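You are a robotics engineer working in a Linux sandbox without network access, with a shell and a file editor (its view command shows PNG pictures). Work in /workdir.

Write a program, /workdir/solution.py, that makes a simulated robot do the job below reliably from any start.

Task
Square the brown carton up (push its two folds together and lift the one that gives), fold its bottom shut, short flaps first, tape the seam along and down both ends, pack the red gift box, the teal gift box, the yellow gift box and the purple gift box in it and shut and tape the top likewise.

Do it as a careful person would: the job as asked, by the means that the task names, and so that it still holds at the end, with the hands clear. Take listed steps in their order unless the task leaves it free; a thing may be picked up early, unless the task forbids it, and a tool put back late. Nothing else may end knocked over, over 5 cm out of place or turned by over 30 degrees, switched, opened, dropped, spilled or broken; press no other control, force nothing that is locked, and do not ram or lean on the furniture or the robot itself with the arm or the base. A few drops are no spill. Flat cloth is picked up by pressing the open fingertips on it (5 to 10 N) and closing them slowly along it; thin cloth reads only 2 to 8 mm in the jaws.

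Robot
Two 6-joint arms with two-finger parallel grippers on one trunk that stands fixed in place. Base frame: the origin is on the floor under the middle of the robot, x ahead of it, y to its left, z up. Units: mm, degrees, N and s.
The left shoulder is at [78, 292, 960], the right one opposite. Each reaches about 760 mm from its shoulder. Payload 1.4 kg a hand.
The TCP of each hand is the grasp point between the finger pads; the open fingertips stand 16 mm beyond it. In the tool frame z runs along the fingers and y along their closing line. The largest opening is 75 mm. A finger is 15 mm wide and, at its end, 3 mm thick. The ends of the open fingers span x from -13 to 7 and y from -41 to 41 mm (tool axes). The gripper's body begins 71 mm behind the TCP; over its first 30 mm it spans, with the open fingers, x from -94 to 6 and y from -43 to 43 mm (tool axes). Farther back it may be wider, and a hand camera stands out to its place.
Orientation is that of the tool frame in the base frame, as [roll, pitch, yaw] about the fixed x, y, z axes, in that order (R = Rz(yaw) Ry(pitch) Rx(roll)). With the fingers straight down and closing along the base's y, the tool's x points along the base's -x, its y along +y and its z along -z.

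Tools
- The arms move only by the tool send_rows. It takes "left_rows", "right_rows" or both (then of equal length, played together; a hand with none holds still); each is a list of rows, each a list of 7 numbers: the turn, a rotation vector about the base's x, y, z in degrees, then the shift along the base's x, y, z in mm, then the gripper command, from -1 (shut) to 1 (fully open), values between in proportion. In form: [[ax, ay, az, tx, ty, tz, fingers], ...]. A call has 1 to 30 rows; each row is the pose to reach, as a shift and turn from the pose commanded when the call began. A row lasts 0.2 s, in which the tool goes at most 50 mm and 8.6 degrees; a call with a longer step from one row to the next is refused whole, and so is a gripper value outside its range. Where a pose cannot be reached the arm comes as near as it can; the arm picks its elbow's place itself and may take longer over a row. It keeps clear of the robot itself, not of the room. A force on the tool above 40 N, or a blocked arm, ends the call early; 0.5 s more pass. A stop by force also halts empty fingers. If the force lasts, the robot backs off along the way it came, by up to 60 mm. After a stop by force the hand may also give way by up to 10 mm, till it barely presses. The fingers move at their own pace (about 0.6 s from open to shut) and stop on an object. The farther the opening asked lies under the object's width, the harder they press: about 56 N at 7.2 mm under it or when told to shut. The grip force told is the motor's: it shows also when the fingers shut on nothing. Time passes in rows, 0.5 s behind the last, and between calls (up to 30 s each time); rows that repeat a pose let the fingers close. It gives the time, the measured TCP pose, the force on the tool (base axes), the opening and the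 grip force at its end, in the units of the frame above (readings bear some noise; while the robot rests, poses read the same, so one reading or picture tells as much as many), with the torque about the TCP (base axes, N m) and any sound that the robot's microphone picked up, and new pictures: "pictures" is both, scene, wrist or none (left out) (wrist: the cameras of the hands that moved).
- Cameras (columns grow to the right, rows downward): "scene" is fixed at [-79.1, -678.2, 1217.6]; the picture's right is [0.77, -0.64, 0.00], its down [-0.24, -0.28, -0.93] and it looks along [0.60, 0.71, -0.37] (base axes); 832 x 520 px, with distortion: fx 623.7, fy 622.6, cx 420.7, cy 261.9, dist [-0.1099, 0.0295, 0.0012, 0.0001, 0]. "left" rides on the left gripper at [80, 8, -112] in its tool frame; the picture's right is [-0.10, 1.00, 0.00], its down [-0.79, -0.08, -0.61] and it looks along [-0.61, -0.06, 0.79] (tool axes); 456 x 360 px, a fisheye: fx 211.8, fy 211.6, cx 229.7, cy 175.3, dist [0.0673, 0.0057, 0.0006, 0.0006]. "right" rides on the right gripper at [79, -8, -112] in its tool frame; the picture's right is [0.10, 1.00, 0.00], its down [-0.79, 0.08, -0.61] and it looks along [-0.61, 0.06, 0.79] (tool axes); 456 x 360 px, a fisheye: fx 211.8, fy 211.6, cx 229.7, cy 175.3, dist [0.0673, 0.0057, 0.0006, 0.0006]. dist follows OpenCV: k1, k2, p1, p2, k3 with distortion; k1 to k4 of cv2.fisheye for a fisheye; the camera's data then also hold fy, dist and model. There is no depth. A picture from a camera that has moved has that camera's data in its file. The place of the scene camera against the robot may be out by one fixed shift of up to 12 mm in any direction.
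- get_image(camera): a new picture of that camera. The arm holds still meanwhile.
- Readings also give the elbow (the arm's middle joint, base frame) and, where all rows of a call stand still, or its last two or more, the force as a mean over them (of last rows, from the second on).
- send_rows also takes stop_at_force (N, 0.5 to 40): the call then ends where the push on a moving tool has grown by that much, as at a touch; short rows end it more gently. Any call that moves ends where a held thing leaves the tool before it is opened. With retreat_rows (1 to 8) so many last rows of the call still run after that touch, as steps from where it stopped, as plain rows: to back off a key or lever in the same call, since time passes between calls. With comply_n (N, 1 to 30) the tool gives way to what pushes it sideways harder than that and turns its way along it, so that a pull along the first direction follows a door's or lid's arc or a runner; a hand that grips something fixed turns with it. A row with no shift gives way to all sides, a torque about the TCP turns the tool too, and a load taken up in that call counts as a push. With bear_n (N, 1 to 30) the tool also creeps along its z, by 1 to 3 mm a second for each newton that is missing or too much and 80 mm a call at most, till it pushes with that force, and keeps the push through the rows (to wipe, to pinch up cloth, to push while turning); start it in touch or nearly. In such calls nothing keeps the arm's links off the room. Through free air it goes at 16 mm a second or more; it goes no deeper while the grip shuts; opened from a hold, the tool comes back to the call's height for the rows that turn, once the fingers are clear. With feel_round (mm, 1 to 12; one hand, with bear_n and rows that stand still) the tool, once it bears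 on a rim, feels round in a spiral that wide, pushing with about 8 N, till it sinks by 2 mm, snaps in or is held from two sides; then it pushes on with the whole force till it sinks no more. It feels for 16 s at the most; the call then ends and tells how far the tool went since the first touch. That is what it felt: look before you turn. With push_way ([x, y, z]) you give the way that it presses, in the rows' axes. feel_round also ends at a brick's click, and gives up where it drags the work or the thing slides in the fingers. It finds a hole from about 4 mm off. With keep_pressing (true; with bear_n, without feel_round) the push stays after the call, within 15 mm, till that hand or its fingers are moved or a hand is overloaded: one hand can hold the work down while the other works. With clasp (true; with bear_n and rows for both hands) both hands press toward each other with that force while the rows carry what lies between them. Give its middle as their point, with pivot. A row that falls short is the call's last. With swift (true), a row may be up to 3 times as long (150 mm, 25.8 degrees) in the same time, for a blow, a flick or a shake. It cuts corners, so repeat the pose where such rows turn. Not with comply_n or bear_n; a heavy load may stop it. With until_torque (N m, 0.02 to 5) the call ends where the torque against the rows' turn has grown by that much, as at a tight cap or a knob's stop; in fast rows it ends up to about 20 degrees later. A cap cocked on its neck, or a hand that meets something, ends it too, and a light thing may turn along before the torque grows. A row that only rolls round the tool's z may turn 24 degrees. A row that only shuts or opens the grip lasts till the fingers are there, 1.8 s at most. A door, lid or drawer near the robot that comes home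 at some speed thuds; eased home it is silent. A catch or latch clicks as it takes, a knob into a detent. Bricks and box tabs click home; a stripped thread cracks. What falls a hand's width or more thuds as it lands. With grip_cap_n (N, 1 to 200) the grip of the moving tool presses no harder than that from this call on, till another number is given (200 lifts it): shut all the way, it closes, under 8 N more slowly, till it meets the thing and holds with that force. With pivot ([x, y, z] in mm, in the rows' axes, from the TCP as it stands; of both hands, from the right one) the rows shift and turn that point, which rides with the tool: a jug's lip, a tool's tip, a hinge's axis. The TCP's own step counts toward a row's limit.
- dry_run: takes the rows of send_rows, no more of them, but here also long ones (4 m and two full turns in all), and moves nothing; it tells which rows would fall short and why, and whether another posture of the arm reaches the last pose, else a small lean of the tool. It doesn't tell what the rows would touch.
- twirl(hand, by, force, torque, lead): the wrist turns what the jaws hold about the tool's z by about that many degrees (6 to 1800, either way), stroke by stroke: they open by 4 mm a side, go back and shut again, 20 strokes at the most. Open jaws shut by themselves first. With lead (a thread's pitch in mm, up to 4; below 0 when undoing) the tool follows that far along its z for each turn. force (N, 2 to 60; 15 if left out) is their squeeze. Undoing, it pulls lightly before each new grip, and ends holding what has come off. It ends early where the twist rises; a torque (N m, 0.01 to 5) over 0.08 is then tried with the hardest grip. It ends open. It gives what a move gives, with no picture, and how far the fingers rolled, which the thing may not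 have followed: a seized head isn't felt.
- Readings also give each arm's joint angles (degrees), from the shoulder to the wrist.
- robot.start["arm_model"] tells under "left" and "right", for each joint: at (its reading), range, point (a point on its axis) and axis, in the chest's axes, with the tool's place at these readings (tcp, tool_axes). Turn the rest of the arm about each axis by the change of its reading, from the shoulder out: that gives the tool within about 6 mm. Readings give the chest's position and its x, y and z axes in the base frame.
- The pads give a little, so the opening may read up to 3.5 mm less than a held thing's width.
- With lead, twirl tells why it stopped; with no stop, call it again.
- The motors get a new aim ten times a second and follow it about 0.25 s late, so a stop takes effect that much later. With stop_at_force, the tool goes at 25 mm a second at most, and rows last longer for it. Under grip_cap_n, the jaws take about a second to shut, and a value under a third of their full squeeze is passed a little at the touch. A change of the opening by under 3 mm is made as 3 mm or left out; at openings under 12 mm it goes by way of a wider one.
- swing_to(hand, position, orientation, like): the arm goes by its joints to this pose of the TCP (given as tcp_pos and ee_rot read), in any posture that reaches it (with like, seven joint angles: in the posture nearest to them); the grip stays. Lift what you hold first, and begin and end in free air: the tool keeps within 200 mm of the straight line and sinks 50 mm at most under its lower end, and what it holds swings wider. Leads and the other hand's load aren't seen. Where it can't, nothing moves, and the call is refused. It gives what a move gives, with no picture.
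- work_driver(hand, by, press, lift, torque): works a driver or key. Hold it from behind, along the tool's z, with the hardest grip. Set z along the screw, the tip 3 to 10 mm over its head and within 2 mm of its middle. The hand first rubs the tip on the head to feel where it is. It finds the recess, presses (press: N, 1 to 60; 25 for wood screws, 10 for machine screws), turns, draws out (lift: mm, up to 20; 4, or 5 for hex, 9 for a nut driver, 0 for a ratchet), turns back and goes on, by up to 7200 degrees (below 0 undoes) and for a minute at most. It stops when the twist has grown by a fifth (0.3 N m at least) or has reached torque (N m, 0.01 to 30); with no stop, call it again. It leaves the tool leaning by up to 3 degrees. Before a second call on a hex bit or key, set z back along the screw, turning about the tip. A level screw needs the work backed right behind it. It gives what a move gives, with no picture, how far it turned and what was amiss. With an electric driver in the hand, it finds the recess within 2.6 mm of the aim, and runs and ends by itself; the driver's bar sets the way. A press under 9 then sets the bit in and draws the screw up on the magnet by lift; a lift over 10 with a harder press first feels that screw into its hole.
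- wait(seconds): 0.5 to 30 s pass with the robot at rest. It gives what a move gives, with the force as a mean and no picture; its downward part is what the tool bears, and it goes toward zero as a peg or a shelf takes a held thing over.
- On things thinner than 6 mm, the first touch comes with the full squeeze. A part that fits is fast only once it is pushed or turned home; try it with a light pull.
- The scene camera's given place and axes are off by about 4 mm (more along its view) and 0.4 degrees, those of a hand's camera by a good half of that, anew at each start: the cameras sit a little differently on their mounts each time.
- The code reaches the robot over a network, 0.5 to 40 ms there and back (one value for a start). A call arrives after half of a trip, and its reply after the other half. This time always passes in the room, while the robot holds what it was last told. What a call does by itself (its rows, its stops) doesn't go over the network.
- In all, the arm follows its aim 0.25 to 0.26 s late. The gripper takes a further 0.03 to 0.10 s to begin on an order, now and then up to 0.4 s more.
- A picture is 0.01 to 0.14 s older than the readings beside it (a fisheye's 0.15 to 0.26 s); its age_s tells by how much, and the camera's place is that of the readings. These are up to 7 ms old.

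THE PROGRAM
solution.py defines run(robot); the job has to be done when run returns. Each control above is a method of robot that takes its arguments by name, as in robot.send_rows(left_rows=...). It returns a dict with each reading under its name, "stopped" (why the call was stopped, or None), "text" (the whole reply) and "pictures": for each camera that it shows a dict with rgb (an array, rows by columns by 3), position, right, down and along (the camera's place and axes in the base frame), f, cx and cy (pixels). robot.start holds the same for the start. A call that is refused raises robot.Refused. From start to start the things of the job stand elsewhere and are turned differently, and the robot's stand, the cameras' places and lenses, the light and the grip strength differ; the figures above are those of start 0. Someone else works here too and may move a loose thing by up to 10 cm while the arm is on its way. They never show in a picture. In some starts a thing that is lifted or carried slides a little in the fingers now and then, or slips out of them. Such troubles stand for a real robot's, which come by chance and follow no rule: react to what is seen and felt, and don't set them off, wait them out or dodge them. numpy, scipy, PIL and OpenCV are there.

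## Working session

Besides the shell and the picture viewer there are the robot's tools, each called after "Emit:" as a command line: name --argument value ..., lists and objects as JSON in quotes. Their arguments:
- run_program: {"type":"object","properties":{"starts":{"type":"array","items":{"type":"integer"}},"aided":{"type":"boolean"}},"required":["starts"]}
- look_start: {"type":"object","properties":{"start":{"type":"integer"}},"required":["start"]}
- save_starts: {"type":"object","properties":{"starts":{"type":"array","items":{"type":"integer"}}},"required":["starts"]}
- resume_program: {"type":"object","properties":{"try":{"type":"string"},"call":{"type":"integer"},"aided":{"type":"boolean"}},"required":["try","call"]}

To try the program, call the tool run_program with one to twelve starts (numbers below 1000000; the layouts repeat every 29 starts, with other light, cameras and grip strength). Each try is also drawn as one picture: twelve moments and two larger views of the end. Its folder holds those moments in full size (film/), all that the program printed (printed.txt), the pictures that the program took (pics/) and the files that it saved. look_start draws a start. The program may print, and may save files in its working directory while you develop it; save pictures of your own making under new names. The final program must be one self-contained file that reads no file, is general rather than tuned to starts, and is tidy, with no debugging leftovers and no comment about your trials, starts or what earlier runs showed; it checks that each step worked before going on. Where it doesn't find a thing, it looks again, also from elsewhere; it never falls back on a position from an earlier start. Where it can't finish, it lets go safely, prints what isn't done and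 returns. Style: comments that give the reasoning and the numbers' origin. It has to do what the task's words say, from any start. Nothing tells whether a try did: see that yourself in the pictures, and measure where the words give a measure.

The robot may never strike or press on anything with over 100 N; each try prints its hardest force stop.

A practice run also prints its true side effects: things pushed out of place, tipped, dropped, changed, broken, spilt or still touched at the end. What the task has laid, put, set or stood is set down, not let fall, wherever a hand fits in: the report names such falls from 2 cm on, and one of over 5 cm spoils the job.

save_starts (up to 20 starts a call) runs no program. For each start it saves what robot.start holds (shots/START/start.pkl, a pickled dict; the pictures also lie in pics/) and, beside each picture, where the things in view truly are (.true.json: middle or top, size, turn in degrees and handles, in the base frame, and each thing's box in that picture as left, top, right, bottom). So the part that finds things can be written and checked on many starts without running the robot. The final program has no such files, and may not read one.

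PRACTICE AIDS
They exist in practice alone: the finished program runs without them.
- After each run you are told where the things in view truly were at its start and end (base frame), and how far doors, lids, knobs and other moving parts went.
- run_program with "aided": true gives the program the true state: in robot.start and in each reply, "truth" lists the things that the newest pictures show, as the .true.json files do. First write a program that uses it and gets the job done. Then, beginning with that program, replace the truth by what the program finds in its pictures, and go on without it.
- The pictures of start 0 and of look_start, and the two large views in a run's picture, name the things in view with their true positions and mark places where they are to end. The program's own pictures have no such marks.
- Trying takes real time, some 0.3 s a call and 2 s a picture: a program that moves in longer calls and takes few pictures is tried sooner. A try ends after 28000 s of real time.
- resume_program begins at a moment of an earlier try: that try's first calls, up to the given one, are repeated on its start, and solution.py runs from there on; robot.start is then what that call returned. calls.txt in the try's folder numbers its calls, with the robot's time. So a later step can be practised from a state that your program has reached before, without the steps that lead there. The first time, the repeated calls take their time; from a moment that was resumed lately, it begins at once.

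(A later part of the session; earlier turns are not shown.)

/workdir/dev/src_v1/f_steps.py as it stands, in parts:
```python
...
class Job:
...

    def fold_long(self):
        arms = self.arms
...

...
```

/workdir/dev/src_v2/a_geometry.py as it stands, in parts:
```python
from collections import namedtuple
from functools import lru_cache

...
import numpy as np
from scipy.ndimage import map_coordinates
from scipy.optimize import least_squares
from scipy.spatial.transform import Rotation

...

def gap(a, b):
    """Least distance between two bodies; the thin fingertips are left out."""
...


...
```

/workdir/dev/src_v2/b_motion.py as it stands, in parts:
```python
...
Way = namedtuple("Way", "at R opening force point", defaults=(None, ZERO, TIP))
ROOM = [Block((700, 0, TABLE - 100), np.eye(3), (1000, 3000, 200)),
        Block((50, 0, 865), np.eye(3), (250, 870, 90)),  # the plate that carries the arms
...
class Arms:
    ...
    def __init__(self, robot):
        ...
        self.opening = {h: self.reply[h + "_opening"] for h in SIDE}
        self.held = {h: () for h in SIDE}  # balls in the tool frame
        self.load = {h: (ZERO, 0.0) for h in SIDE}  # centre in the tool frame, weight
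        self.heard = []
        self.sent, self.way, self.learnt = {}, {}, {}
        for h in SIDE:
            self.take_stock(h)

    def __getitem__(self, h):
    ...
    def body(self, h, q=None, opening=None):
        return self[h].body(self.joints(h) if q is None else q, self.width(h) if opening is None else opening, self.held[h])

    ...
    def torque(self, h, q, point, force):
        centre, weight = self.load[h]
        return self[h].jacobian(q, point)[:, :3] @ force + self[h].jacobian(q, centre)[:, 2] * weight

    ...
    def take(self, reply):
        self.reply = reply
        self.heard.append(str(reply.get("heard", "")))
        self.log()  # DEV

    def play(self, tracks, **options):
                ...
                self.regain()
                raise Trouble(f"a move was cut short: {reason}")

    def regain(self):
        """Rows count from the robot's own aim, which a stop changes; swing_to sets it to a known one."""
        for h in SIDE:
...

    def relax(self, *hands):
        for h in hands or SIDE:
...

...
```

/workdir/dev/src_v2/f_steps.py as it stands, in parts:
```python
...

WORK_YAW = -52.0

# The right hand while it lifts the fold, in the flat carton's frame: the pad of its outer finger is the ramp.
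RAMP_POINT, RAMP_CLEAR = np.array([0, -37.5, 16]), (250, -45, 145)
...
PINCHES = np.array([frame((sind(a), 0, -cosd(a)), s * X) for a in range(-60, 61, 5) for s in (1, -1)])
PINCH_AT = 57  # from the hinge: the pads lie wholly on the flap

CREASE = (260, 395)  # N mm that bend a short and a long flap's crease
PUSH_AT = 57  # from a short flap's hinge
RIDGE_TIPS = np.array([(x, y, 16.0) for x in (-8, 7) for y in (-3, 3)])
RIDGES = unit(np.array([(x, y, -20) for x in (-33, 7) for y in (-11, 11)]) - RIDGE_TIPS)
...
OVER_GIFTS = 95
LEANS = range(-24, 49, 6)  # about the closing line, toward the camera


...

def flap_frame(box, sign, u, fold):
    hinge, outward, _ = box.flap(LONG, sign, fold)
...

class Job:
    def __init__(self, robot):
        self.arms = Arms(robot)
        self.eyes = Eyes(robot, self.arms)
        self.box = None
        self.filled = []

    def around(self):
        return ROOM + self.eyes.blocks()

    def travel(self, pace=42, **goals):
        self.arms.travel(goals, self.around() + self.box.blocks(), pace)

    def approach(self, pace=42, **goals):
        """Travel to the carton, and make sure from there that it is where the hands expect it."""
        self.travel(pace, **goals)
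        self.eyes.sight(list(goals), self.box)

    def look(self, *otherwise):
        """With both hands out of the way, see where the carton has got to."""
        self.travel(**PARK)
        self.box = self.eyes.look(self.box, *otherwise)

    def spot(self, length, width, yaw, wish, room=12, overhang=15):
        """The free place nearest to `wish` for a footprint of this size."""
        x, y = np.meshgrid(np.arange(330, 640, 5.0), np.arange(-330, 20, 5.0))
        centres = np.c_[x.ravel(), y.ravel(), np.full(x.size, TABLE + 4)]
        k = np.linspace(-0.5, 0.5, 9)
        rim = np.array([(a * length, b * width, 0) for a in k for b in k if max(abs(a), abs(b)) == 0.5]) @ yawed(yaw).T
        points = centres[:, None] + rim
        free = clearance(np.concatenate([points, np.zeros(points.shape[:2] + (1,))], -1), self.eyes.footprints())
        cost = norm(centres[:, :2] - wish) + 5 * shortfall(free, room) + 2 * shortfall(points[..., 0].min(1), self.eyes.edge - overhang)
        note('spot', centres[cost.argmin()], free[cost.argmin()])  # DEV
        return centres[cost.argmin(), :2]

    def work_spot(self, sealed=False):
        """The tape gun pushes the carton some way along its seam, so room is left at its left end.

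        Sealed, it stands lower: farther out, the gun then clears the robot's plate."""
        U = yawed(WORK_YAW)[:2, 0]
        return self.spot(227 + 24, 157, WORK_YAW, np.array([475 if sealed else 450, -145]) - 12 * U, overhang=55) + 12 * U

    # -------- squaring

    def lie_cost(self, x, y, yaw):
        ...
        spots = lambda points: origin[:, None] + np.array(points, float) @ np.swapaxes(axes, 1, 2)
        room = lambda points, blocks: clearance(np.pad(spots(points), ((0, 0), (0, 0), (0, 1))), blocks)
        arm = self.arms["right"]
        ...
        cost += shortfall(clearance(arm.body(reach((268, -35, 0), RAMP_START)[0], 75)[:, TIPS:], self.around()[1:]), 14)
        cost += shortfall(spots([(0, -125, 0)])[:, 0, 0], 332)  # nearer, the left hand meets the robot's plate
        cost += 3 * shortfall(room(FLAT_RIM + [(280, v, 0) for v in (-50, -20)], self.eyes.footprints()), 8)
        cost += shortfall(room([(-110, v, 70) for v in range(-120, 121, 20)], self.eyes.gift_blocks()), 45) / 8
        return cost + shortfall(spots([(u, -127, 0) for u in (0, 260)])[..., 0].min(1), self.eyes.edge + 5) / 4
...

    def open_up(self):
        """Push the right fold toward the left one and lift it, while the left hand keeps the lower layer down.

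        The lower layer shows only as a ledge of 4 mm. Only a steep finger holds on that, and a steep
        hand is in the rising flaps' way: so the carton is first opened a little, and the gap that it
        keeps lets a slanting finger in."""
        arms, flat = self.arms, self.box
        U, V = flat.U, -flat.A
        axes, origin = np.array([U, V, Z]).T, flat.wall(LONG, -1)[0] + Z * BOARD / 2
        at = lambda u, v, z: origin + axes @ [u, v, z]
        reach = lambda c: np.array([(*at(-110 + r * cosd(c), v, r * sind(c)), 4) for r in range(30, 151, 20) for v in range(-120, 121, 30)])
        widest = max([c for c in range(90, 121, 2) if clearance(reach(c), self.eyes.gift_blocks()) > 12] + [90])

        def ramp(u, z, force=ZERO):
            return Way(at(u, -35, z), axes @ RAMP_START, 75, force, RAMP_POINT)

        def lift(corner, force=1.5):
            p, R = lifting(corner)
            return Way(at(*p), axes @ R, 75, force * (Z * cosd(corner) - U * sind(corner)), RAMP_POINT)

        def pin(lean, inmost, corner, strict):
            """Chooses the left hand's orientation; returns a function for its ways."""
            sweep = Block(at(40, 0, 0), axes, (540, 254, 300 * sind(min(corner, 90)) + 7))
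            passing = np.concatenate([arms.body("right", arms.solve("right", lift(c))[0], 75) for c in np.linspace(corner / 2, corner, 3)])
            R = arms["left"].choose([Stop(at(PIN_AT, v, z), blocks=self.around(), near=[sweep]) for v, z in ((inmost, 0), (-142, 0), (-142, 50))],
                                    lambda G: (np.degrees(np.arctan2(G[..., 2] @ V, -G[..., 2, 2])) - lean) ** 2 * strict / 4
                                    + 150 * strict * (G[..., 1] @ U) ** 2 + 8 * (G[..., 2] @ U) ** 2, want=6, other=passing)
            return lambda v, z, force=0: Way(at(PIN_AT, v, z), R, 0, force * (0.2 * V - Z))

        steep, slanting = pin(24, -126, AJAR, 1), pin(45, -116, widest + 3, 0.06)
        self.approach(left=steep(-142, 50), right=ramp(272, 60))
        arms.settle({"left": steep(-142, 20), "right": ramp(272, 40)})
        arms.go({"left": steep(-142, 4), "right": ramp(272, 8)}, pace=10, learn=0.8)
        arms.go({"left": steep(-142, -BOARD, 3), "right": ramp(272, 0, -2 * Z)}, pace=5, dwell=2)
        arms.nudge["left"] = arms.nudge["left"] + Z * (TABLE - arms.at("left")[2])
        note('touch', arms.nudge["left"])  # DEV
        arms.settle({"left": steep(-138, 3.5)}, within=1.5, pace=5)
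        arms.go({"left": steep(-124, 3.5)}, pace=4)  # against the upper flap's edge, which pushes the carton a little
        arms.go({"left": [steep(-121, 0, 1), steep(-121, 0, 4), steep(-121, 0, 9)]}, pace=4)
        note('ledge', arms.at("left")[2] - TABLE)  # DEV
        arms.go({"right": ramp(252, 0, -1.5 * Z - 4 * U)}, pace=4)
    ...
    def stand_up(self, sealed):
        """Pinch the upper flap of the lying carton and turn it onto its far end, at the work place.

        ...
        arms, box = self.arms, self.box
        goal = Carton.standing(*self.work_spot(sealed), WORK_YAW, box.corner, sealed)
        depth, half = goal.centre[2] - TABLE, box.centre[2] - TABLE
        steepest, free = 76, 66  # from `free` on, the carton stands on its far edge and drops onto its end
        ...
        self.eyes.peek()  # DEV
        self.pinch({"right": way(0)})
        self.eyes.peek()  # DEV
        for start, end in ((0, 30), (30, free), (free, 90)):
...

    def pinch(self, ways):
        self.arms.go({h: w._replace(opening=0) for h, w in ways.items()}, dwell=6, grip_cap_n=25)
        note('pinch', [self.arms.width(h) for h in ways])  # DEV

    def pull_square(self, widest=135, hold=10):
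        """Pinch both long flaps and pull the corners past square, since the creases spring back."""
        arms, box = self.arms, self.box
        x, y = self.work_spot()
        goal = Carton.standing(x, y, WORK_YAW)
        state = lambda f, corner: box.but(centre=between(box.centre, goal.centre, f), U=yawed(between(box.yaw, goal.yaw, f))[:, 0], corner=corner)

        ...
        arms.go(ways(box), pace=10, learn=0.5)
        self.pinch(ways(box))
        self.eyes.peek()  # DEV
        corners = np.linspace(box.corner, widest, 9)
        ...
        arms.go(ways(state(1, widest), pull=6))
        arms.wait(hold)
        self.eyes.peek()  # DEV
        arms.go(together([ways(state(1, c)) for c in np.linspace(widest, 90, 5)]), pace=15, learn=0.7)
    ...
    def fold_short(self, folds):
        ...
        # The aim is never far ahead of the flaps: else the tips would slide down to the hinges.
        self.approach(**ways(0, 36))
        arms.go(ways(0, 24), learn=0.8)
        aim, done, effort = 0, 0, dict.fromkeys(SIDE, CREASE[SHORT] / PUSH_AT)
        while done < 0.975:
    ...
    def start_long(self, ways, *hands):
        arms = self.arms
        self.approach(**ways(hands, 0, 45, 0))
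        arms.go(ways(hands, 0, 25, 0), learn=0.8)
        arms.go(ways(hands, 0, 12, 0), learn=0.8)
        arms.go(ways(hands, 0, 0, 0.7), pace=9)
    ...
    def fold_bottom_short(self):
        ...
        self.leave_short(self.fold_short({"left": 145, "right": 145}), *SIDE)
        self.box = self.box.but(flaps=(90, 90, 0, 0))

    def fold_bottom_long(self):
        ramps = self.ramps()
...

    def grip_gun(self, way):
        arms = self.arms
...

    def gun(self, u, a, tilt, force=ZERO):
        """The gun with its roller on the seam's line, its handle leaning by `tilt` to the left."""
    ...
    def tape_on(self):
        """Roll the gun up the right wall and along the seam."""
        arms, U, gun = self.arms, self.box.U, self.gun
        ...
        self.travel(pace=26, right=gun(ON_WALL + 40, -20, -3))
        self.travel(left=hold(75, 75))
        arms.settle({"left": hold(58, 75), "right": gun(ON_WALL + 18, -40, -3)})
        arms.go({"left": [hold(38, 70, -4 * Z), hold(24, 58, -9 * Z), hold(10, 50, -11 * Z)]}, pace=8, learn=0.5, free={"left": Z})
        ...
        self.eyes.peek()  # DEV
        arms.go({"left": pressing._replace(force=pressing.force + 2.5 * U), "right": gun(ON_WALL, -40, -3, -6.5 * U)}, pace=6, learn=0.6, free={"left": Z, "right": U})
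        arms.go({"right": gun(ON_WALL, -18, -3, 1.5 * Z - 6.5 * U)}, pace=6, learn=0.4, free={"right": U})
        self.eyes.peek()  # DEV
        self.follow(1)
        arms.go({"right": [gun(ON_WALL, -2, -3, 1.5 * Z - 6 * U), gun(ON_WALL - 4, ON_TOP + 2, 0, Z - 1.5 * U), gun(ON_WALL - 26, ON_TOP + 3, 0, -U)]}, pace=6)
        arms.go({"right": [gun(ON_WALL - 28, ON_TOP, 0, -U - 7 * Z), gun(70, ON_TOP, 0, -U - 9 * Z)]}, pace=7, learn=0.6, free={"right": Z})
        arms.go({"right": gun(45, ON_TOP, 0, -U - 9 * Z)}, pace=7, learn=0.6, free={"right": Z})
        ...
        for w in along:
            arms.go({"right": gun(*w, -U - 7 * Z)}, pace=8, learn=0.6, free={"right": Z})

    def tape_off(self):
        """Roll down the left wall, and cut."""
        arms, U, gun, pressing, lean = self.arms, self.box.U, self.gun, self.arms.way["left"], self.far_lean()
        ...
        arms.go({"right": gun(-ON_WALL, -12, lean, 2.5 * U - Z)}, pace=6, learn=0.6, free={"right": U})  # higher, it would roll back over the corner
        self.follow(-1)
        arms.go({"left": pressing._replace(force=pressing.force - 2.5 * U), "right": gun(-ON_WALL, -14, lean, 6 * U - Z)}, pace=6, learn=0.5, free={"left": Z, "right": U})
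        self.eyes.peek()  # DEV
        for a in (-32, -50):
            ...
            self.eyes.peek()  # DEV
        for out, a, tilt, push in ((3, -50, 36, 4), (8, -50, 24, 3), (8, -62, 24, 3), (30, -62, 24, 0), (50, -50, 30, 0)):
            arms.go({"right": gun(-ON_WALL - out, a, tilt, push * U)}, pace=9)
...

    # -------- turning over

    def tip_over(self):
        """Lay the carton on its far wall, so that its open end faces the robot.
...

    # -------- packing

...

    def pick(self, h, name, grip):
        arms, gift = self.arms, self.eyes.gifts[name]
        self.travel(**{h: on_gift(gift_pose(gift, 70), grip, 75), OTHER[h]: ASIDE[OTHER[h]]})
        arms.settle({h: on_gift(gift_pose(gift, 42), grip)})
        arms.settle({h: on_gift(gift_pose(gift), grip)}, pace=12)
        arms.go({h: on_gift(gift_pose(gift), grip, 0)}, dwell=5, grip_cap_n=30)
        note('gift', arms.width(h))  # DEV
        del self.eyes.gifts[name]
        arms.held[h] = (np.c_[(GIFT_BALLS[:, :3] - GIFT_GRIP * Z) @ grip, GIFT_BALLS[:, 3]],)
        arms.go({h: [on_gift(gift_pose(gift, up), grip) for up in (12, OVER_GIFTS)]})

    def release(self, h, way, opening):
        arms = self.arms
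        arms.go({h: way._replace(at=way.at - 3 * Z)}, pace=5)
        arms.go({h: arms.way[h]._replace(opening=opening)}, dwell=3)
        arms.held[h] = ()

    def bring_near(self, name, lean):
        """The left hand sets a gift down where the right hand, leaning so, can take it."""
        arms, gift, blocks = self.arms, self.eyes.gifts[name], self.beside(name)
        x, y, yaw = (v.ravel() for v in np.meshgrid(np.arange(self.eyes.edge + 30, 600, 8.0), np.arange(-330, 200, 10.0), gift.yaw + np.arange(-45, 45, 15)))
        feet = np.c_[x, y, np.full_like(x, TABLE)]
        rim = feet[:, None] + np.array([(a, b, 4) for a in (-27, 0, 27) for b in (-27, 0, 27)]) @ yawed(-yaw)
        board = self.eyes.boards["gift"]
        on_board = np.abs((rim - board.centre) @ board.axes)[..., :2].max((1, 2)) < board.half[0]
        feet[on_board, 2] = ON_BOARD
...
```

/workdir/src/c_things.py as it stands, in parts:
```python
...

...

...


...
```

```bash
cd /workdir; python3 - <<'E'
f='src/b_motion.py'; s=open(f).read()
def rep(a,b,n=1):
    global s
    assert s.count(a)>=1,a
    s=s.replace(a,b) if n==0 else s.replace(a,b,n)
rep('''        self.held = {h: () for h in SIDE}  # balls in the tool frame
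        self.load = {h: (ZERO, 0.0) for h in SIDE}  # centre in the tool frame, weight
        self.heard = []
        self.sent, self.way, self.learnt = {}, {}, {}
        for h in SIDE:
            self.take_stock(h)
''','''        self.heard = ""
        self.sent, self.way, self.learnt, self.held = {}, {}, {}, dict.fromkeys(SIDE, NOTHING)
        for h in SIDE:
            self.take_stock(h)
''')
rep('''ROOM = [Block((700, 0, TABLE - 100)''','''# What a hand holds: its width in the jaws, and, in the tool frame, its balls and its weight's centre.
Held = namedtuple("Held", "width balls centre weight", defaults=(ZERO, 0.0))
NOTHING = Held(0, np.zeros((0, 4)))
ROOM = [Block((700, 0, TABLE - 100)''')
rep("else opening, self.held[h])","else opening, [self.held[h].balls])")
rep('''        centre, weight = self.load[h]
        return self[h].jacobian(q, point)[:, :3] @ force + self[h].jacobian(q, centre)[:, 2] * weight''',
'''        held = self.held[h]
        return self[h].jacobian(q, point)[:, :3] @ force + self[h].jacobian(q, held.centre)[:, 2] * held.weight''')
rep('''        self.heard.append(str(reply.get("heard", "")))
        self.log()  # DEV
''','''        self.heard += str(reply.get("heard", ""))
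        self.log()  # DEV

    def listen(self):
        """The sounds since this was last asked."""
        heard, self.heard = self.heard, ""
        return heard

    def lost(self, h):
        return self.width(h) < 0.6 * self.held[h].width - 1
''')
rep('''                raise Trouble(f"a move was cut short: {reason}")
''','''                raise Trouble(f"a move was cut short: {reason}")
            if any(map(self.lost, SIDE)):
                raise Trouble("a thing has slipped out of the fingers")
''')
rep('''    def relax(self, *hands):''','''    def grip(self, ways, widths, force):
        """Shut the jaws, and make sure that what they have is as thick as it should be."""
        self.go({h: w._replace(opening=0) for h, w in ways.items()}, dwell=6, grip_cap_n=force)
        note('grip', [self.width(h) for h in ways])  # DEV
        if not all(widths[0] < self.width(h) < widths[1] for h in ways):
            raise Trouble("a grip has missed")

    def back_off(self, h, blocks):
        """Draw a hand away from what it touches, by the way that leaves it the most room."""
        way = self.way[h]

        def room(goal):
            q, margins = zip(*(self.solve(h, way._replace(at=between(way.at, goal, f))) for f in (0.3, 0.6, 1)))
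            return clearance(self.body(h, np.array(q)), blocks).sum() - 10 * shortfall(min(margins), 2)

        goals = [way.at + d * unit(between(Z, -way.R[:, 2], f) + 1e-6) for d in (10, 30, 55) for f in (0, 0.5, 1)]
        self.go({h: way._replace(at=max(goals, key=room))}, pace=10)

    def relax(self, *hands):''')
open(f,'w').write(s)

f='src/c_things.py'; s=open(f).read()
rep('''        return (0,) * 5 if self.corner < 10 else (1.5 if self.sealed else 12, *[10 if 10 < f < 80 else 5 for f in self.flaps])''',
'''        if self.corner < 15:
            return 3 * (self.corner > FLAT), 0, 0, 0, 0
        return 1.5 if self.sealed else 12, *[10 if 10 < f < 80 else 5 for f in self.flaps]''')
open(f,'w').write(s)

f='src/f_steps.py'; s=open(f).read()
rep('''def gift_pose(gift, up=0):
    return gift.foot + up * Z, yawed(gift.yaw)


''','')
a=s.index('class Job:'); b=s.index('    # -------- squaring')
s=s[:a]+'''class Job:
    def __init__(self, robot):
        self.arms = Arms(robot)
        self.eyes = Eyes(robot, self.arms)
        self.box = None  # the carton as last seen, or as a step should have left it
        self.maybe = []  # what else may have become of it in that step
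        self.berth = None  # where it is to stand
        self.moves = 0  # how often it has been moved back there
        self.strips = 0  # seams taped
        self.tied = False  # whether the tape joins the gun to the carton
        self.filled = {}  # {gift: slot}
        self.carried = {}  # {hand: (name, the place it came from, grip)}
        self.home = None  # where the gun lay before it was touched

    # -------- what comes next

    def to_do(self):
        """The steps that the pictures and the touch don't yet show as done, in their order: [(what, how)]."""
        box, taped = self.box, self.strips > 0
        braced = taped or min(box.flaps[:2]) > 75  # it can't be sheared any more
        folded = min(box.flaps) > 38  # the long flaps rest at about 50 degrees
        astray = box.upright and self.strips < 2 and self.moves < 3 and apart(box.centre, box.yaw, self.berth.centre, self.berth.yaw) > 30
        self.moves *= astray or self.moves == 3
        gun = self.eyes.places.get("gun")
        steps = [("open the flat carton", self.open_up, taped or box.upright or box.corner > 45),
                 ("stand it on its end", self.stand_up, taped or box.upright),
                 ("square it up", self.pull_square, braced or box.corner > 84 and not astray),
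                 ("move it back to its place", self.move_back, not astray),
                 ("fold the bottom's short flaps", self.fold_bottom_short, braced),
                 ("fold the bottom's long flaps", self.fold_long, taped or folded),
                 ("tape the bottom", self.tape, taped),
                 ("tip the carton over", self.tip_over, box.sealed),
                 ("stand it on its bottom", self.stand_up, box.sealed and box.upright),
                 *[(f"pack the {name} gift box", partial(self.pack, name), name in self.filled) for name in GIFTS],
                 ("fold the top's short flaps", self.fold_top, box.sealed and max(box.flaps[2:]) > 38),
                 ("fold the top's long flaps", self.fold_long, box.sealed and folded),
                 ("tape the top", self.tape, self.strips > 1),
                 ("put the tape gun back", self.return_gun, not self.home or gun and apart(*gun[:2], *self.home[:2]) < 25)]
        return [(what, how) for what, how, done in steps if not done]

    def attempt(self, step):
        self.maybe = []
        try:
            step()
        except Trouble as trouble:
            print("Trouble:", trouble)
            note('TROUBLE', trouble); self.eyes.peek('scene', 'right', 'left')  # DEV
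            self.let_go()
        self.look()

    def let_go(self):
        """After trouble: stop pushing, back off, and put back what the hands still carry."""
        for last in False, False, True:
            try:
                return self.come_away()
            except Trouble as trouble:
                print("Trouble:", trouble)
                note('TROUBLE', trouble)  # DEV
                if last:
                    raise

    def come_away(self):
        arms = self.arms
        for h in [h for h in self.carried if arms.lost(h)]:
            name, place, _ = self.carried.pop(h)
            below = arms.pose(h)[0] + arms.pose(h)[1] @ arms.held[h].centre
            self.eyes.places[name] = self.eyes.ground(place._replace(foot=below))
            self.eyes.missing.add(name)
            arms.held[h] = NOTHING
        arms.relax()
        arms.go({h: Way(*arms.pose(h), point=ZERO) for h in SIDE})
        gripping = [h for h in SIDE if h not in self.carried and arms.opening[h] == 0 and arms.width(h) > 1.5]
        if gripping:
            arms.go({h: arms.way[h]._replace(opening=min(arms.width(h) + 28, 75)) for h in gripping}, dwell=3)
        for h in SIDE:
            arms.back_off(h, self.around() + self.box.blocks())
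        if self.tied and self.carried:
            self.tied = False  # it is tried only once
            over = [self.gun(u, ON_TOP + 30, tilt) for u, tilt in ((self.box.local(arms.pose("right")[0])[0], 10), (-60, 40))]
            arms.go({"right": over + [self.gun(-ON_WALL - 10, a, self.far_lean()) for a in (ON_TOP + 10, -50)]})
            self.cut()
        self.tied = False
        for h, (name, place, grip) in list(self.carried.items()):
            self.put_gun() if name == "gun" else self.set_down(h, place, grip)

    def give_up(self):
        """Leaves the gun where it lay and the hands clear, as far as that can be done."""
        for step in self.let_go, self.return_gun, partial(self.travel, **PARK):
            try:
                step()
            except (Trouble, self.arms.robot.Refused) as trouble:
                print("Trouble:", trouble)

    # -------- getting about

    def around(self):
        return ROOM + self.eyes.blocks()

    def travel(self, pace=42, **goals):
        self.arms.travel(goals, self.around() + self.box.blocks(), pace)

    def approach(self, pace=42, **goals):
        """Travel to the carton, and make sure from there that it is where the hands expect it."""
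        self.travel(pace, **goals)
        self.eyes.sight(list(goals), self.box)

    def look(self):
        """With both hands out of the way, see where the carton has got to."""
        self.travel(**PARK)
        self.box = self.eyes.look([self.box, *self.maybe])

    def spot(self, length, width, yaw, wish, room=12, overhang=15):
        """The free place nearest to `wish` for a footprint of this size."""
        x, y = np.meshgrid(np.arange(330, 640, 5.0), np.arange(-330, 20, 5.0))
        centres = np.c_[x.ravel(), y.ravel(), np.full(x.size, TABLE + 4)]
        k = np.linspace(-0.5, 0.5, 9)
        rim = np.array([(a * length, b * width, 0) for a in k for b in k if max(abs(a), abs(b)) == 0.5]) @ yawed(yaw).T
        points = centres[:, None] + rim
        free = clearance(dots(points), self.eyes.blocks())
        cost = norm(centres[:, :2] - wish) + 5 * shortfall(free, room) + 2 * shortfall(points[..., 0].min(1), self.eyes.edge - overhang)
        note('spot', centres[cost.argmin()], free[cost.argmin()])  # DEV
        return centres[cost.argmin(), :2]

    def work_spot(self, sealed):
        """The tape gun pushes the carton some way along its seam, so room is left at its left end.

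        Sealed, it stands lower: farther out, the gun then clears the robot's plate."""
        U = yawed(WORK_YAW)[:2, 0]
        return self.spot(227 + 24, 157, WORK_YAW, np.array([475 if sealed else 450, -145]) - 12 * U, overhang=55) + 12 * U

'''+s[b:]
rep("room = lambda points, blocks: clearance(np.pad(spots(points), ((0, 0), (0, 0), (0, 1))), blocks)","room = lambda points: clearance(dots(spots(points)), self.eyes.blocks())")
rep("for v in (-50, -20)], self.eyes.footprints()), 8)","for v in (-50, -20)]), 8)")
rep("for v in range(-120, 121, 20)], self.eyes.gift_blocks()), 45) / 8","for v in range(-120, 121, 20)]), 45) / 8")
rep("shortfall(spots([(0, -125, 0)])[:, 0, 0], 332)","shortfall(spots([(0, -125, 0)])[:, 0, 0], 336)")
a=s.index('    def open_up(self):'); b=s.index('        """Pinch the upper flap of the lying')
s=s[:a]+'''    def open_up(self):
        """Push the right fold toward the left one and lift it, while the left hand keeps the lower layer down.

        The lower layer shows only as a ledge of 4 mm. Only a steep finger holds on that, and a steep
        hand is in the rising flaps' way: so the first time the carton is opened only a little, and
        the second time the gap that it has kept lets a slanting finger in."""
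        ajar = self.box.corner > 4.5
        for _ in range(0 if ajar else 3):
            if not self.shift_flat():
                break
            self.look()
        arms, flat = self.arms, self.box
        U, V = flat.U, -flat.A
        axes, origin = np.array([U, V, Z]).T, flat.wall(LONG, -1)[0] + Z * BOARD / 2
        at = lambda u, v, z: origin + axes @ [u, v, z]
        opened = lambda corner: Carton.lying(*(origin + 4 * V)[:2], flat.yaw, corner)
        swept = lambda c: np.array([(*at(-110 + r * cosd(c), v, r * sind(c)), 4) for r in range(30, 151, 20) for v in range(-120, 121, 30)])
        widest = max([c for c in range(90, 121, 2) if clearance(swept(c), self.eyes.blocks()) > 12] + [90]) + 3 if ajar else AJAR
        lean, inmost, strict = (45, -116, 0.06) if ajar else (24, -124, 1)

        def ramp(u, z, force=ZERO):
            return Way(at(u, -35, z), axes @ RAMP_START, 75, force, RAMP_POINT)

        def lift(corner, force=1.5):
            p, R = lifting(corner)
            return Way(at(*p), axes @ R, 75, force * (Z * cosd(corner) - U * sind(corner)), RAMP_POINT)

        sweep = Block(at(40, 0, 0), axes, (540, 254, 300 * sind(min(widest, 90)) + 7))
        passing = np.concatenate([arms.body("right", arms.solve("right", lift(c))[0], 75) for c in np.linspace(widest / 2, widest, 3)])
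        R = arms["left"].choose([Stop(at(PIN_AT, v, z), blocks=self.around(), near=[sweep]) for v, z in ((inmost, 0), (-148, 0), (-142, 50))],
                                lambda G: (np.degrees(np.arctan2(G[..., 2] @ V, -G[..., 2, 2])) - lean) ** 2 * strict / 4
                                + 150 * strict * (G[..., 1] @ U) ** 2 + 8 * (G[..., 2] @ U) ** 2, want=6, other=passing)

        def pin(v, z, force=0):
            return Way(at(PIN_AT, v, z), R, 0, force * (0.2 * V - Z))

        self.approach(left=pin(-142, 50), right=ramp(272, 60))
        self.maybe = [opened(corner) for corner in (FLAT, 8, 20, 45, 65)]
        arms.settle({"left": pin(-142, 30), "right": ramp(272, 40)})
        if not ajar:  # the upper layer's top tells the fingertip's true height
            top = (110 + PIN_AT) * sind(FLAT) + BOARD
            arms.go({"left": pin(-110, top + 12), "right": ramp(272, 8)}, pace=10, learn=0.8)
            arms.go({"left": pin(-110, top, 3)}, pace=5, dwell=2)
            arms.nudge["left"] = arms.nudge["left"] + Z * (at(0, 0, top) - arms.at("left"))[2]
            note('touch', arms.nudge["left"])  # DEV
            arms.go({"left": [pin(-112, top + 10), pin(-148, top + 8)]}, pace=10)
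        arms.go({"left": pin(-148, 5), "right": ramp(272, 8)}, pace=10, learn=0.8)

        # Friction holds the hand off by millimetres, by the way it comes: so it takes a run-up until that ends at the right height.
        for _ in range(4):
            arms.go({"left": [pin(-148, 4), pin(-135, 4)], "right": [ramp(272, 0, -2 * Z)] * 2}, pace=5, learn=0.8, free={"right": Z})
            if abs(arms.at("left")[2] - origin[2] - 4) < 1.5:
                break
        arms.go({"left": pin(inmost, 4)}, pace=4)  # against the upper flap's edge, which pushes the carton a little
        arms.go({"left": [pin(inmost + 3, 0, force) for force in (1, 4, 9)]}, pace=4)
        height = arms.at("left")[2] - origin[2]
        note('ledge', height)  # DEV
        if height > 5:
            raise Trouble("the left fingertip has missed the lower layer")

        arms.go({"right": ramp(252, 0, -1.5 * Z - 4 * U)}, pace=4)
        arms.go({"right": [lift(c) for c in np.linspace(0, AJAR, 4)]}, pace=8, learn=0.8, slack=30)
        arms.go({"right": lift(AJAR)}, dwell=1 if ajar else 30)
        self.eyes.peek()  # DEV
        gives = self.eyes.shows(opened(AJAR))  # else it has tilted as a whole, and is laid down again
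        if ajar and gives:
            arms.go({"right": [lift(c) for c in np.linspace(AJAR, widest, 10)]}, pace=12)
            arms.wait(9)  # a crease keeps more of its bend when it is held
            self.eyes.peek()  # DEV
            arms.go({"right": [lift(c, 0) for c in np.linspace(widest, 45, 7)]})
            away = [lift(45, 0), ramp(0, 0)._replace(at=at(*RAMP_CLEAR))]
        else:
            arms.go({"right": [lift(c, 0) for c in np.linspace(AJAR, 3, 4)]}, pace=12)
            away = [ramp(274, 10), ramp(274, 60)]
        arms.relax()
        arms.go({"left": [pin(inmost, 2), pin(-146, 8), pin(-142, 50)], "right": away[:1] + away})
        self.box = opened(flat.corner if not gives else 0.6 * widest if ajar else 8)

    def stand_up(self):
'''+s[b:]
rep('''        goal = Carton.standing(*self.work_spot(sealed), WORK_YAW, box.corner, sealed)
''','''        goal = self.berth = Carton.standing(*self.work_spot(box.sealed), WORK_YAW, box.corner, box.sealed)
''')
rep('''        self.pinch({"right": way(0)})
''','''        self.maybe = [box, goal]
        arms.grip({"right": way(0)}, *ON_FLAP)
''')
rep('''    def pinch(self, ways):
        self.arms.go({h: w._replace(opening=0) for h, w in ways.items()}, dwell=6, grip_cap_n=25)
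        note('pinch', [self.arms.width(h) for h in ways])  # DEV

    def pull_square(self, widest=135, hold=10):''','''    def pull_square(self):''')
rep('''        x, y = self.work_spot()
        goal = Carton.standing(x, y, WORK_YAW)
''','''        goal = self.berth.but(corner=90)
        widest = 135 if box.corner < 85 else 100  # 135 is as far as the creases go; square already, it is only moved
''')
rep('''        self.pinch(ways(box))
''','''        self.maybe = [box, goal]
        arms.grip(ways(box), *ON_FLAP)
''')
rep("        arms.wait(hold)\n","        arms.wait(10)\n")
rep("PINCH_AT = 57  # from the hinge: the pads lie wholly on the flap\n","""PINCH_AT = 57  # from the hinge: the pads lie wholly on the flap

# What the jaws read on a thing, and the force of the grip.
ON_FLAP, ON_HANDLE, ON_GIFT = ((1.5, 11), 25), ((17, 28), 200), ((47, 58), 30)
""")
rep('''        self.approach(**ways(0, 36))
''','''        self.approach(**ways(0, 36))
        self.maybe = [box.but(flaps=(left, right, 0, 0)) for left in (0, 50) for right in (0, 50)]
''')
rep('''        self.approach(**ways(hands, 0, 45, 0))
''','''        self.approach(**ways(hands, 0, 45, 0))
        self.maybe += [self.box.but(flaps=(90, 90, near, far)) for near in (0, 50) for far in (0, 50)]
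''')
rep("    def fold_bottom_long(self):","    def fold_long(self):")
rep('''        self.box = self.box.but(flaps=(90, 90, 0, 0))
        ramps = self.ramps(beside''','''        self.box = self.box.but(flaps=(90, 90, 0, 0))
        self.maybe += [self.box.but(flaps=(58, 90, 0, 0))]
        ramps = self.ramps(beside''')

a=s.index('    def grip_gun(self, way):'); b=s.index('    def gun(self, u, a, tilt')
s=s[:a]+'''    def grip_gun(self, grip):
        """Returns the gun's place."""
        arms, way = self.arms, on_gun(self.eyes.places["gun"], grip)
        self.travel(right=way._replace(at=way.at + 75 * Z, opening=52), left=ASIDE["left"])
        place = self.eyes.close_look("right", "gun", self.box)
        way, self.home = on_gun(place, grip), self.home or place
        arms.settle({"right": way._replace(at=way.at + 40 * Z)})
        arms.settle({"right": way}, pace=12)
        arms.grip({"right": way}, *ON_HANDLE)
        return place

    def leave_gun(self, place, grip):
        arms, way = self.arms, on_gun(place, grip)
        arms.held["right"], self.eyes.places["gun"] = NOTHING, place
        self.carried.pop("right", None)
        arms.go({"right": way._replace(at=way.at - 3 * Z)}, pace=4)
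        arms.go({"right": way._replace(opening=52)}, dwell=3)
        arms.relax()
        arms.go({"right": way._replace(at=way.at + 70 * Z)})

    def slide_gun(self, goal):
        """Slide and turn the lying gun on its board."""
        arms = self.arms
        path = lambda start: [Place(between(start.foot, goal.foot, f), between(start.yaw, goal.yaw, f)) for f in np.linspace(0, 1, 7)]
        grip = max([gun_grip(lean, -1, -226) for lean in (0, 8, 16, 24)],
                   key=lambda g: min(14, *(arms.solve("right", on_gun(p, g))[1] for p in path(self.eyes.places["gun"]))))
        arms.go({"right": [on_gun(p, grip)._replace(force=2.5 * Z) for p in path(self.grip_gun(grip))]}, pace=9)
        self.leave_gun(goal, grip)

    def return_gun(self):
        if self.home and "gun" in self.eyes.places:
            self.slide_gun(self.home)

    def working_margin(self, place):
        way = on_gun(place, WORKING_GRIP)
        return min(self.arms.solve("right", way._replace(at=way.at + z * Z))[1] for z in (0, 75))

    def gun_station(self):
        """Where the gun must lie for the working grip, which the last joint can't turn to as the gun is found."""
        gun = self.home or self.eyes.places["gun"]
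        options = [(back, Place(gun.foot - back * yawed(gun.yaw)[:, 0], yaw)) for back in range(0, 141, 20) for yaw in range(10, 81, 3)]
        return min(options, key=lambda o: shortfall(self.working_margin(o[1]), 9) + o[0] / 20 + o[1].yaw / 10)[1]

    def take_gun(self):
        arms, (p, R) = self.arms, WORKING_GRIP
        if self.working_margin(self.eyes.places["gun"]) < 3:
            self.slide_gun(self.gun_station())
            self.look()
        place = self.grip_gun(WORKING_GRIP)
        arms.held["right"] = Held(arms.width("right"), np.c_[(GUN_BALLS[:, :3] - p) @ R, GUN_BALLS[:, 3]], (GUN_CENTRE - p) @ R, GUN_WEIGHT)
        self.carried["right"] = "gun", self.eyes.places.pop("gun"), WORKING_GRIP
        way = on_gun(place, WORKING_GRIP)
        arms.go({"right": [way._replace(at=way.at + z * Z) for z in (15, 75)]}, pace=10)

    def put_gun(self):
        arms, (_, place, grip) = self.arms, self.carried["right"]
        way = on_gun(place, grip)
        self.travel(pace=26, right=way._replace(at=way.at + 75 * Z))
        arms.go({"right": way._replace(at=way.at + 25 * Z)}, learn=0.8)
        arms.go({"right": way._replace(at=way.at + 8 * Z)}, pace=8, learn=0.8)
        arms.go({"right": way}, pace=4)
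        self.leave_gun(place, grip)

'''+s[b:]
rep('''        self.travel(left=hold(75, 75))
''','''        self.approach(left=hold(75, 75))
        self.maybe = [self.box, self.box.but(flaps=(90,) * 4)]
''')
rep('''        arms.go({"left": pressing._replace(force=pressing.force + 2.5 * U), "right": gun(ON_WALL, -40''','''        self.tied = True
        arms.listen()
        arms.go({"left": pressing._replace(force=pressing.force + 2.5 * U), "right": gun(ON_WALL, -40''')
rep('''        self.follow(1)
''','''        self.follow(1)
        sounds = [arms.listen()]
''')
rep('''            arms.go({"right": gun(*w, -U - 7 * Z)}, pace=8, learn=0.6, free={"right": Z})
''','''            arms.go({"right": gun(*w, -U - 7 * Z)}, pace=8, learn=0.6, free={"right": Z}, slack=22)
        return sounds + [arms.listen()]
''')
rep('''        """Roll the gun up the right wall and along the seam."""''','''        """Roll the gun up the right wall and along the seam; returns the sounds of both."""''')
rep('''        """Roll down the left wall, and cut."""''','''        """Roll down the left wall; returns the sounds of that."""''')
rep('''        self.follow(-1)
''','''        self.follow(-1)
        arms.listen()
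''')
a=s.index('        for out, a, tilt, push in ((3, -50'); b=s.index('    # -------- turning over')
s=s[:a]+'''        return [arms.listen()]

    def cut(self):
        """At the foot of the left wall, the gun is raised till its blade cuts the tape."""
        arms, gun, left = self.arms, self.gun, self.arms.way["left"]._replace(force=ZERO)
        for out, a, tilt, push in ((3, -50, 36, 4), (8, -50, 24, 3), (8, -62, 24, 3), (14, -66, 12, 2)):
            arms.go({"right": gun(-ON_WALL - out, a, tilt, push * self.box.U)}, pace=9)
            if "snap" in arms.listen():
                break
        else:
            raise Trouble("the tape isn't cut")
        self.tied = False
        arms.relax()
        arms.go({"left": [left, left._replace(at=left.at + 14 * Z)], "right": [gun(-ON_WALL - 25, -45, 40), gun(-ON_WALL - 40, -30, 45)]})
        self.box = self.box.but(flaps=(90,) * 4)
        self.travel(pace=26, left=ASIDE["left"], right=gun(ON_WALL, 80, 0))

    def tape(self):
        """Tape that is laid rips off the roll: the seam counts as taped if each stretch was heard, and no spot is seen bare."""
        self.take_gun()
        sounds = self.tape_on() + self.tape_off()
        self.cut()
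        self.put_gun()
        self.look()
        note('sounds', [s.count('rip') for s in sounds])  # DEV
        if all("rip" in heard for heard in sounds) and min(self.box.flaps) > 75 and not self.eyes.bare_spots(self.box):
            self.strips += 1

'''+s[b:]

a=s.index('    def tip_over(self):'); b=s.index('    # -------- packing')
s=s[:a]+'''    def clasp(self, state, stages):
        """The shut fingertips clasp the carton by its end walls and take it through the stages.

        state(t) gives the point between the fingertips, the hands' turn, and the carton."""
        arms, first, last = self.arms, stages[0], stages[-1]

        def ranking(h):
            s, stops = SIDE[h], []
            for t, out in ((first, 30), *((t, 3) for t in stages), (last, 30)):
                axle, T, carton = state(t)
                stops.append(Stop(axle + s * carton.U * (113.5 + out), T, self.around() + carton.blocks()))
            return arms[h].rank(stops, lambda G: (angle(G[..., 2], -s * self.box.U) - 45) ** 2 / 100, want=12)

        chosen, _ = choose_both(**{h: ranking(h) for h in SIDE})

        def ways(t, out=3, push=4.5, up=0):
            axle, T, carton = state(t)
            return {h: Way(axle + s * carton.U * (113.5 + out) + up * Z, T @ chosen[h], 0, -s * carton.U * push) for h, s in SIDE.items()}

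        self.approach(**ways(first, 40, 0, 15))
        self.maybe = [self.box]
        arms.settle(ways(first, 20, 0))
        arms.go(ways(first, push=1), pace=5, learn=0.5, free={h: self.box.U for h in SIDE})
        arms.go(ways(first), pace=4, dwell=2)
        self.eyes.peek()  # DEV
        for a, b in zip(stages, stages[1:]):
            arms.go(together([ways(t) for t in np.linspace(a, b, 6)[1:]]), pace=9)
            self.eyes.peek()  # DEV
        arms.relax()
        arms.go(together([ways(last, push=0), ways(last, 30, 0)]), pace=8)

    def move_back(self):
        box = self.box

        def state(f):
            spin = yawed(f * (self.berth.yaw - box.yaw))
            carton = box.but(centre=between(box.centre, self.berth.centre, f), U=spin @ box.U)
            return carton.point(0, 0, -30), spin, carton

        self.moves += 1
        self.clasp(state, (0, 0.5, 1))
        self.box = state(1)[2]

    def tip_over(self):
        """Lay the carton on its far wall, so that its open end faces the robot.

        It is clasped nearer to the robot than its weight: then the weight turns it the same way as
        the hands do. Past `turned` it pivots on its far edge."""
        box, yaw, turned = self.box, -76.0, 55
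        ahead = yawed(yaw)[:, 1]
        goal = Carton.lying(*(self.spot(227 + 30, 180, yaw, (455, -150)) + 37 * ahead[:2]), yaw, sealed=True)
        half, tall = 78.5, HALF_HEIGHT[LONG] + FLAP

        def state(t):
            f = ease(t / turned)
            spin = yawed(f * (yaw - box.yaw))
            U = spin @ box.U
            edge = between(box.centre + half * box.N - tall * Z, goal.centre + tall * goal.A - half * Z, f)
            axes = turn(-U * t) @ spin @ box.axes
            centre = edge + axes @ [0, -half, tall] + Z * np.interp(t, (0, 15, turned - 8, turned + 12, 90), (0, 8, 12, 0, -3))
            return centre + axes @ [0, -40, 13], turn(-U * min(t, turned)) @ spin, box.but(centre=centre, U=U, A=axes[:, 2])

        try:
            self.clasp(state, (0, 28, turned, 90))
        finally:
            self.maybe += [goal, Carton.standing(*goal.centre[:2], yaw, sealed=True)][:2 * len(self.maybe)]
        self.box = goal

'''+s[b:]

a=s.index('    def pick(self, h, name, grip):')
s=s[:a]+'''    def pick(self, h, name, grip):
        arms, eyes = self.arms, self.eyes
        self.travel(**{h: on_gift(gift_pose(eyes.places[name], 70), grip, 75), OTHER[h]: ASIDE[OTHER[h]]})
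        gift = eyes.close_look(h, name, self.box)
        arms.settle({h: on_gift(gift_pose(gift, 42), grip)})
        arms.settle({h: on_gift(gift_pose(gift), grip)}, pace=12)
        arms.grip({h: on_gift(gift_pose(gift), grip)}, *ON_GIFT)
        arms.held[h] = Held(arms.width(h), np.c_[(GIFT_BALLS[:, :3] - GIFT_GRIP * Z) @ grip, GIFT_BALLS[:, 3]])
        self.carried[h] = name, eyes.places.pop(name), grip
        arms.go({h: [on_gift(gift_pose(gift, up), grip) for up in (12, OVER_GIFTS)]})

    def release(self, h, way, opening):
        """Aimed a little low, the gift is sure to stand when the jaws open."""
        arms = self.arms
        arms.go({h: way._replace(at=way.at - 3 * Z)}, pace=5)
        arms.held[h] = NOTHING
        del self.carried[h]
        arms.go({h: arms.way[h]._replace(opening=opening)}, dwell=3)

    def set_down(self, h, goal, grip):
        arms, name = self.arms, self.carried[h][0]
        self.travel(pace=30, **{h: on_gift(gift_pose(goal, OVER_GIFTS), grip)})
        arms.go({h: on_gift(gift_pose(goal, 18), grip)}, learn=0.85)
        self.release(h, on_gift(gift_pose(goal), grip), 75)
        self.eyes.places[name] = goal
        arms.go({h: on_gift(gift_pose(goal, 60), grip)})

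    def bring_near(self, name, lean):
        """Stand a gift where the right hand, leaning so, can take it."""
        arms, gift, blocks = self.arms, self.eyes.places[name], self.beside(name)
        x, y, yaw = (v.ravel() for v in np.meshgrid(np.arange(self.eyes.edge + 30, 600, 8.0), np.arange(-330, 200, 10.0), gift.yaw + np.arange(-45, 45, 15)))
        feet = np.c_[x, y, np.full_like(x, TABLE)]
        rim = feet[:, None] + np.array([(a, b, 4) for a in (-27, 0, 27) for b in (-27, 0, 27)]) @ yawed(-yaw)
        board = self.eyes.boards["gift"]
        on_board = np.abs((rim - board.centre) @ board.axes)[..., :2].max((1, 2)) < board.half[0]
        feet[on_board, 2] = ON_BOARD
        R = yawed(yaw[:, None] + np.arange(4) * 90) @ DOWN @ about(1, -lean)
        margin = arms["right"].inverse((feet + (GIFT_GRIP + OVER_GIFTS) * Z)[:, None], R)[1].max(1)
        tall = [b for b in self.box.blocks() + self.eyes.blocks(name) if b.top > ON_BOARD + 1]
        cost = (shortfall(margin, 14) + shortfall(clearance(np.c_[feet + 50 * Z, np.full_like(x, 38)][:, None], tall), 45) / 40 + norm(feet - gift.foot) / 40
                + 3 * shortfall(clearance(dots(rim), self.eyes.boards.values()), 9) * ~on_board + shortfall(rim[..., 0].min(1), self.eyes.edge + 5) / 4)
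        # A gift on its side is taken aslant by one of its ends, and comes upright as the hand leans the other way.
        takes = [(h, gift._replace(yaw=gift.yaw + end)) for h in SIDE for end in (0, 180)] if gift.tipped else [("left", gift)]
        options = []
        for _ in range(10):
            k = cost.argmin()
            second = gift_grips(arms["right"], [gift_pose(Place(feet[k], yaw[k]), up) for up in (0, OVER_GIFTS)], blocks, leans=[lean])
            for h, start in takes:
                goal = Place(feet[k], yaw[k] + start.yaw - gift.yaw)
                first = gift_grips(arms[h], [gift_pose(p, up) for p in (goal, start) for up in (0, OVER_GIFTS)], blocks, leans=ASLANT if gift.tipped else LEANS)
                options.append((cost[k] + first.cost[0] + second.cost[0], min(first.room[0], second.room[0]), h, start, goal, first.R[0]))
            cost[(norm(feet - feet[k]) < 25) & (yaw == yaw[k])] = np.inf
        total, room, h, self.eyes.places[name], goal, grip = min(options, key=lambda o: o[0])
        note('transfer', total, room, goal.foot, angle(grip[:, 2], -Z))  # DEV
        if room < 0:
            raise Trouble(f"no place to hand the {name} gift box over")
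        self.pick(h, name, grip)
        self.set_down(h, goal, grip)

    def pack(self, name):
        arms, slot = self.arms, SLOTS[len(self.filled)]
        path = slot_path(self.box, slot)
        packed = [Block(self.box.point(u, n, -54), self.box.axes, GIFT) for u, n, _ in self.filled.values()]
        into = gift_grips(arms["right"], path, self.beside(name) + packed, 66)

        def best_pair():
            pick = gift_grips(arms["right"], [gift_pose(self.eyes.places[name], up) for up in (0, OVER_GIFTS)], self.beside(name))
            total = into.cost[:, None] + pick.cost + 1e6 * (into.variant[:, None] != pick.variant)
            i, j = np.unravel_index(total.argmin(), total.shape)
            note('pack', name, into.cost[0], total[i, j], into.variant[i], into.room[i], pick.room[j])  # DEV
            return total[i, j] - into.cost[0], into.R[i], pick.R[j]

        if self.eyes.places[name].tipped or best_pair()[0] > 12:
            self.bring_near(name, into.variant[0])
        _, grip, first_grip = best_pair()
        self.pick("right", name, first_grip)
        ways = [on_gift(pose, grip) for pose in path]
        self.approach(pace=30, right=ways[0])
        arms.settle({"right": ways[0]})
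        self.eyes.peek("right")  # DEV
        arms.go({"right": ways[1:3]}, learn=0.85)
        arms.go({"right": ways[3]}, pace=10, learn=0.6)
        self.eyes.peek("right")  # DEV
        arms.go({"right": ways[4]._replace(at=ways[4].at + 6 * Z)}, pace=10, learn=0.6)
        self.release("right", ways[4], 66)
        self.filled[name] = slot
        arms.go({"right": [ways[3], ways[1]]})
        self.eyes.peek("right")  # DEV
        if not self.eyes.sees_inside("right", name, self.box):
            del self.filled[name]
            self.eyes.places[name] = Place(np.array([*self.box.centre[:2], TABLE]), 0)
            self.eyes.missing.add(name)


def run(robot):
    job, tries = Job(robot), Counter()
    try:
        job.box = job.eyes.survey()
        while steps := job.to_do():
            what, how = steps[0]
            tries[what] += 1
            if tries[what] > TRIES:
                raise Trouble(f"{TRIES} tries to {what} have failed")
            print(what)
            job.attempt(how)
        print("Done.")
    except (Trouble, robot.Refused) as trouble:
        print("Giving up:", trouble)
        if job.box:
            job.give_up()
        print("Not done:", "; ".join(what for what, _ in job.to_do()) if job.box else "the whole job")
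'''
rep('''LEANS = range(-24, 49, 6)  # about the closing line, toward the camera
''','''LEANS, ASLANT = range(-24, 49, 6), (-54, -48, -42, 42, 48, 54)  # about the closing line, toward the camera
''')
rep('''WORK_YAW = -52.0
''','''WORK_YAW = -52.0
TRIES = 6
''')
rep('''def flap_frame(box''','''def apart(p, yaw, q, other_yaw):
    """How much two places differ, with a degree counting as 3 mm."""
    return max(norm(p[:2] - q[:2]), 3 * abs(wrap(yaw - other_yaw)))


def flap_frame(box''')
open(f,'w').write(s)

f='src/a_geometry.py'; s=open(f).read()
rep("from collections import namedtuple\nfrom functools import lru_cache","from collections import Counter, namedtuple\nfrom functools import lru_cache, partial")
rep("from scipy.ndimage import map_coordinates\nfrom scipy.optimize import least_squares\n","from scipy.optimize import least_squares  # DEV\n")
rep('''def gap(a, b):''','''def dots(points):
    """Points as balls of no size."""
    return np.concatenate([points, np.zeros(points.shape[:-1] + (1,))], -1)


def gap(a, b):''')
open(f,'w').write(s)
f='src/e_eyes.py'; s=open(f).read()
rep("clearance(np.pad(spots, ((0, 0), (0, 0), (0, 1)))[:, :, None],","clearance(dots(spots)[:, :, None],")
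open(f,'w').write(s)
E
grep -n "map_coordinates\|footprints\|gift_blocks\|\.gifts\|eyes\.gun\|\.load" src/*.py
```

```text
src/c_things.py:116:def gift_blocks(gift, size=GIFT):
src/e_eyes.py:23:    return gift_blocks(Place(np.array([x, y, z]), yaw, tipped), GIFT - 1.4)
src/e_eyes.py:90:        loose = [(gun_blocks if name == "gun" else gift_blocks)(place) for name, place in self.places.items() if name != but_for]
```

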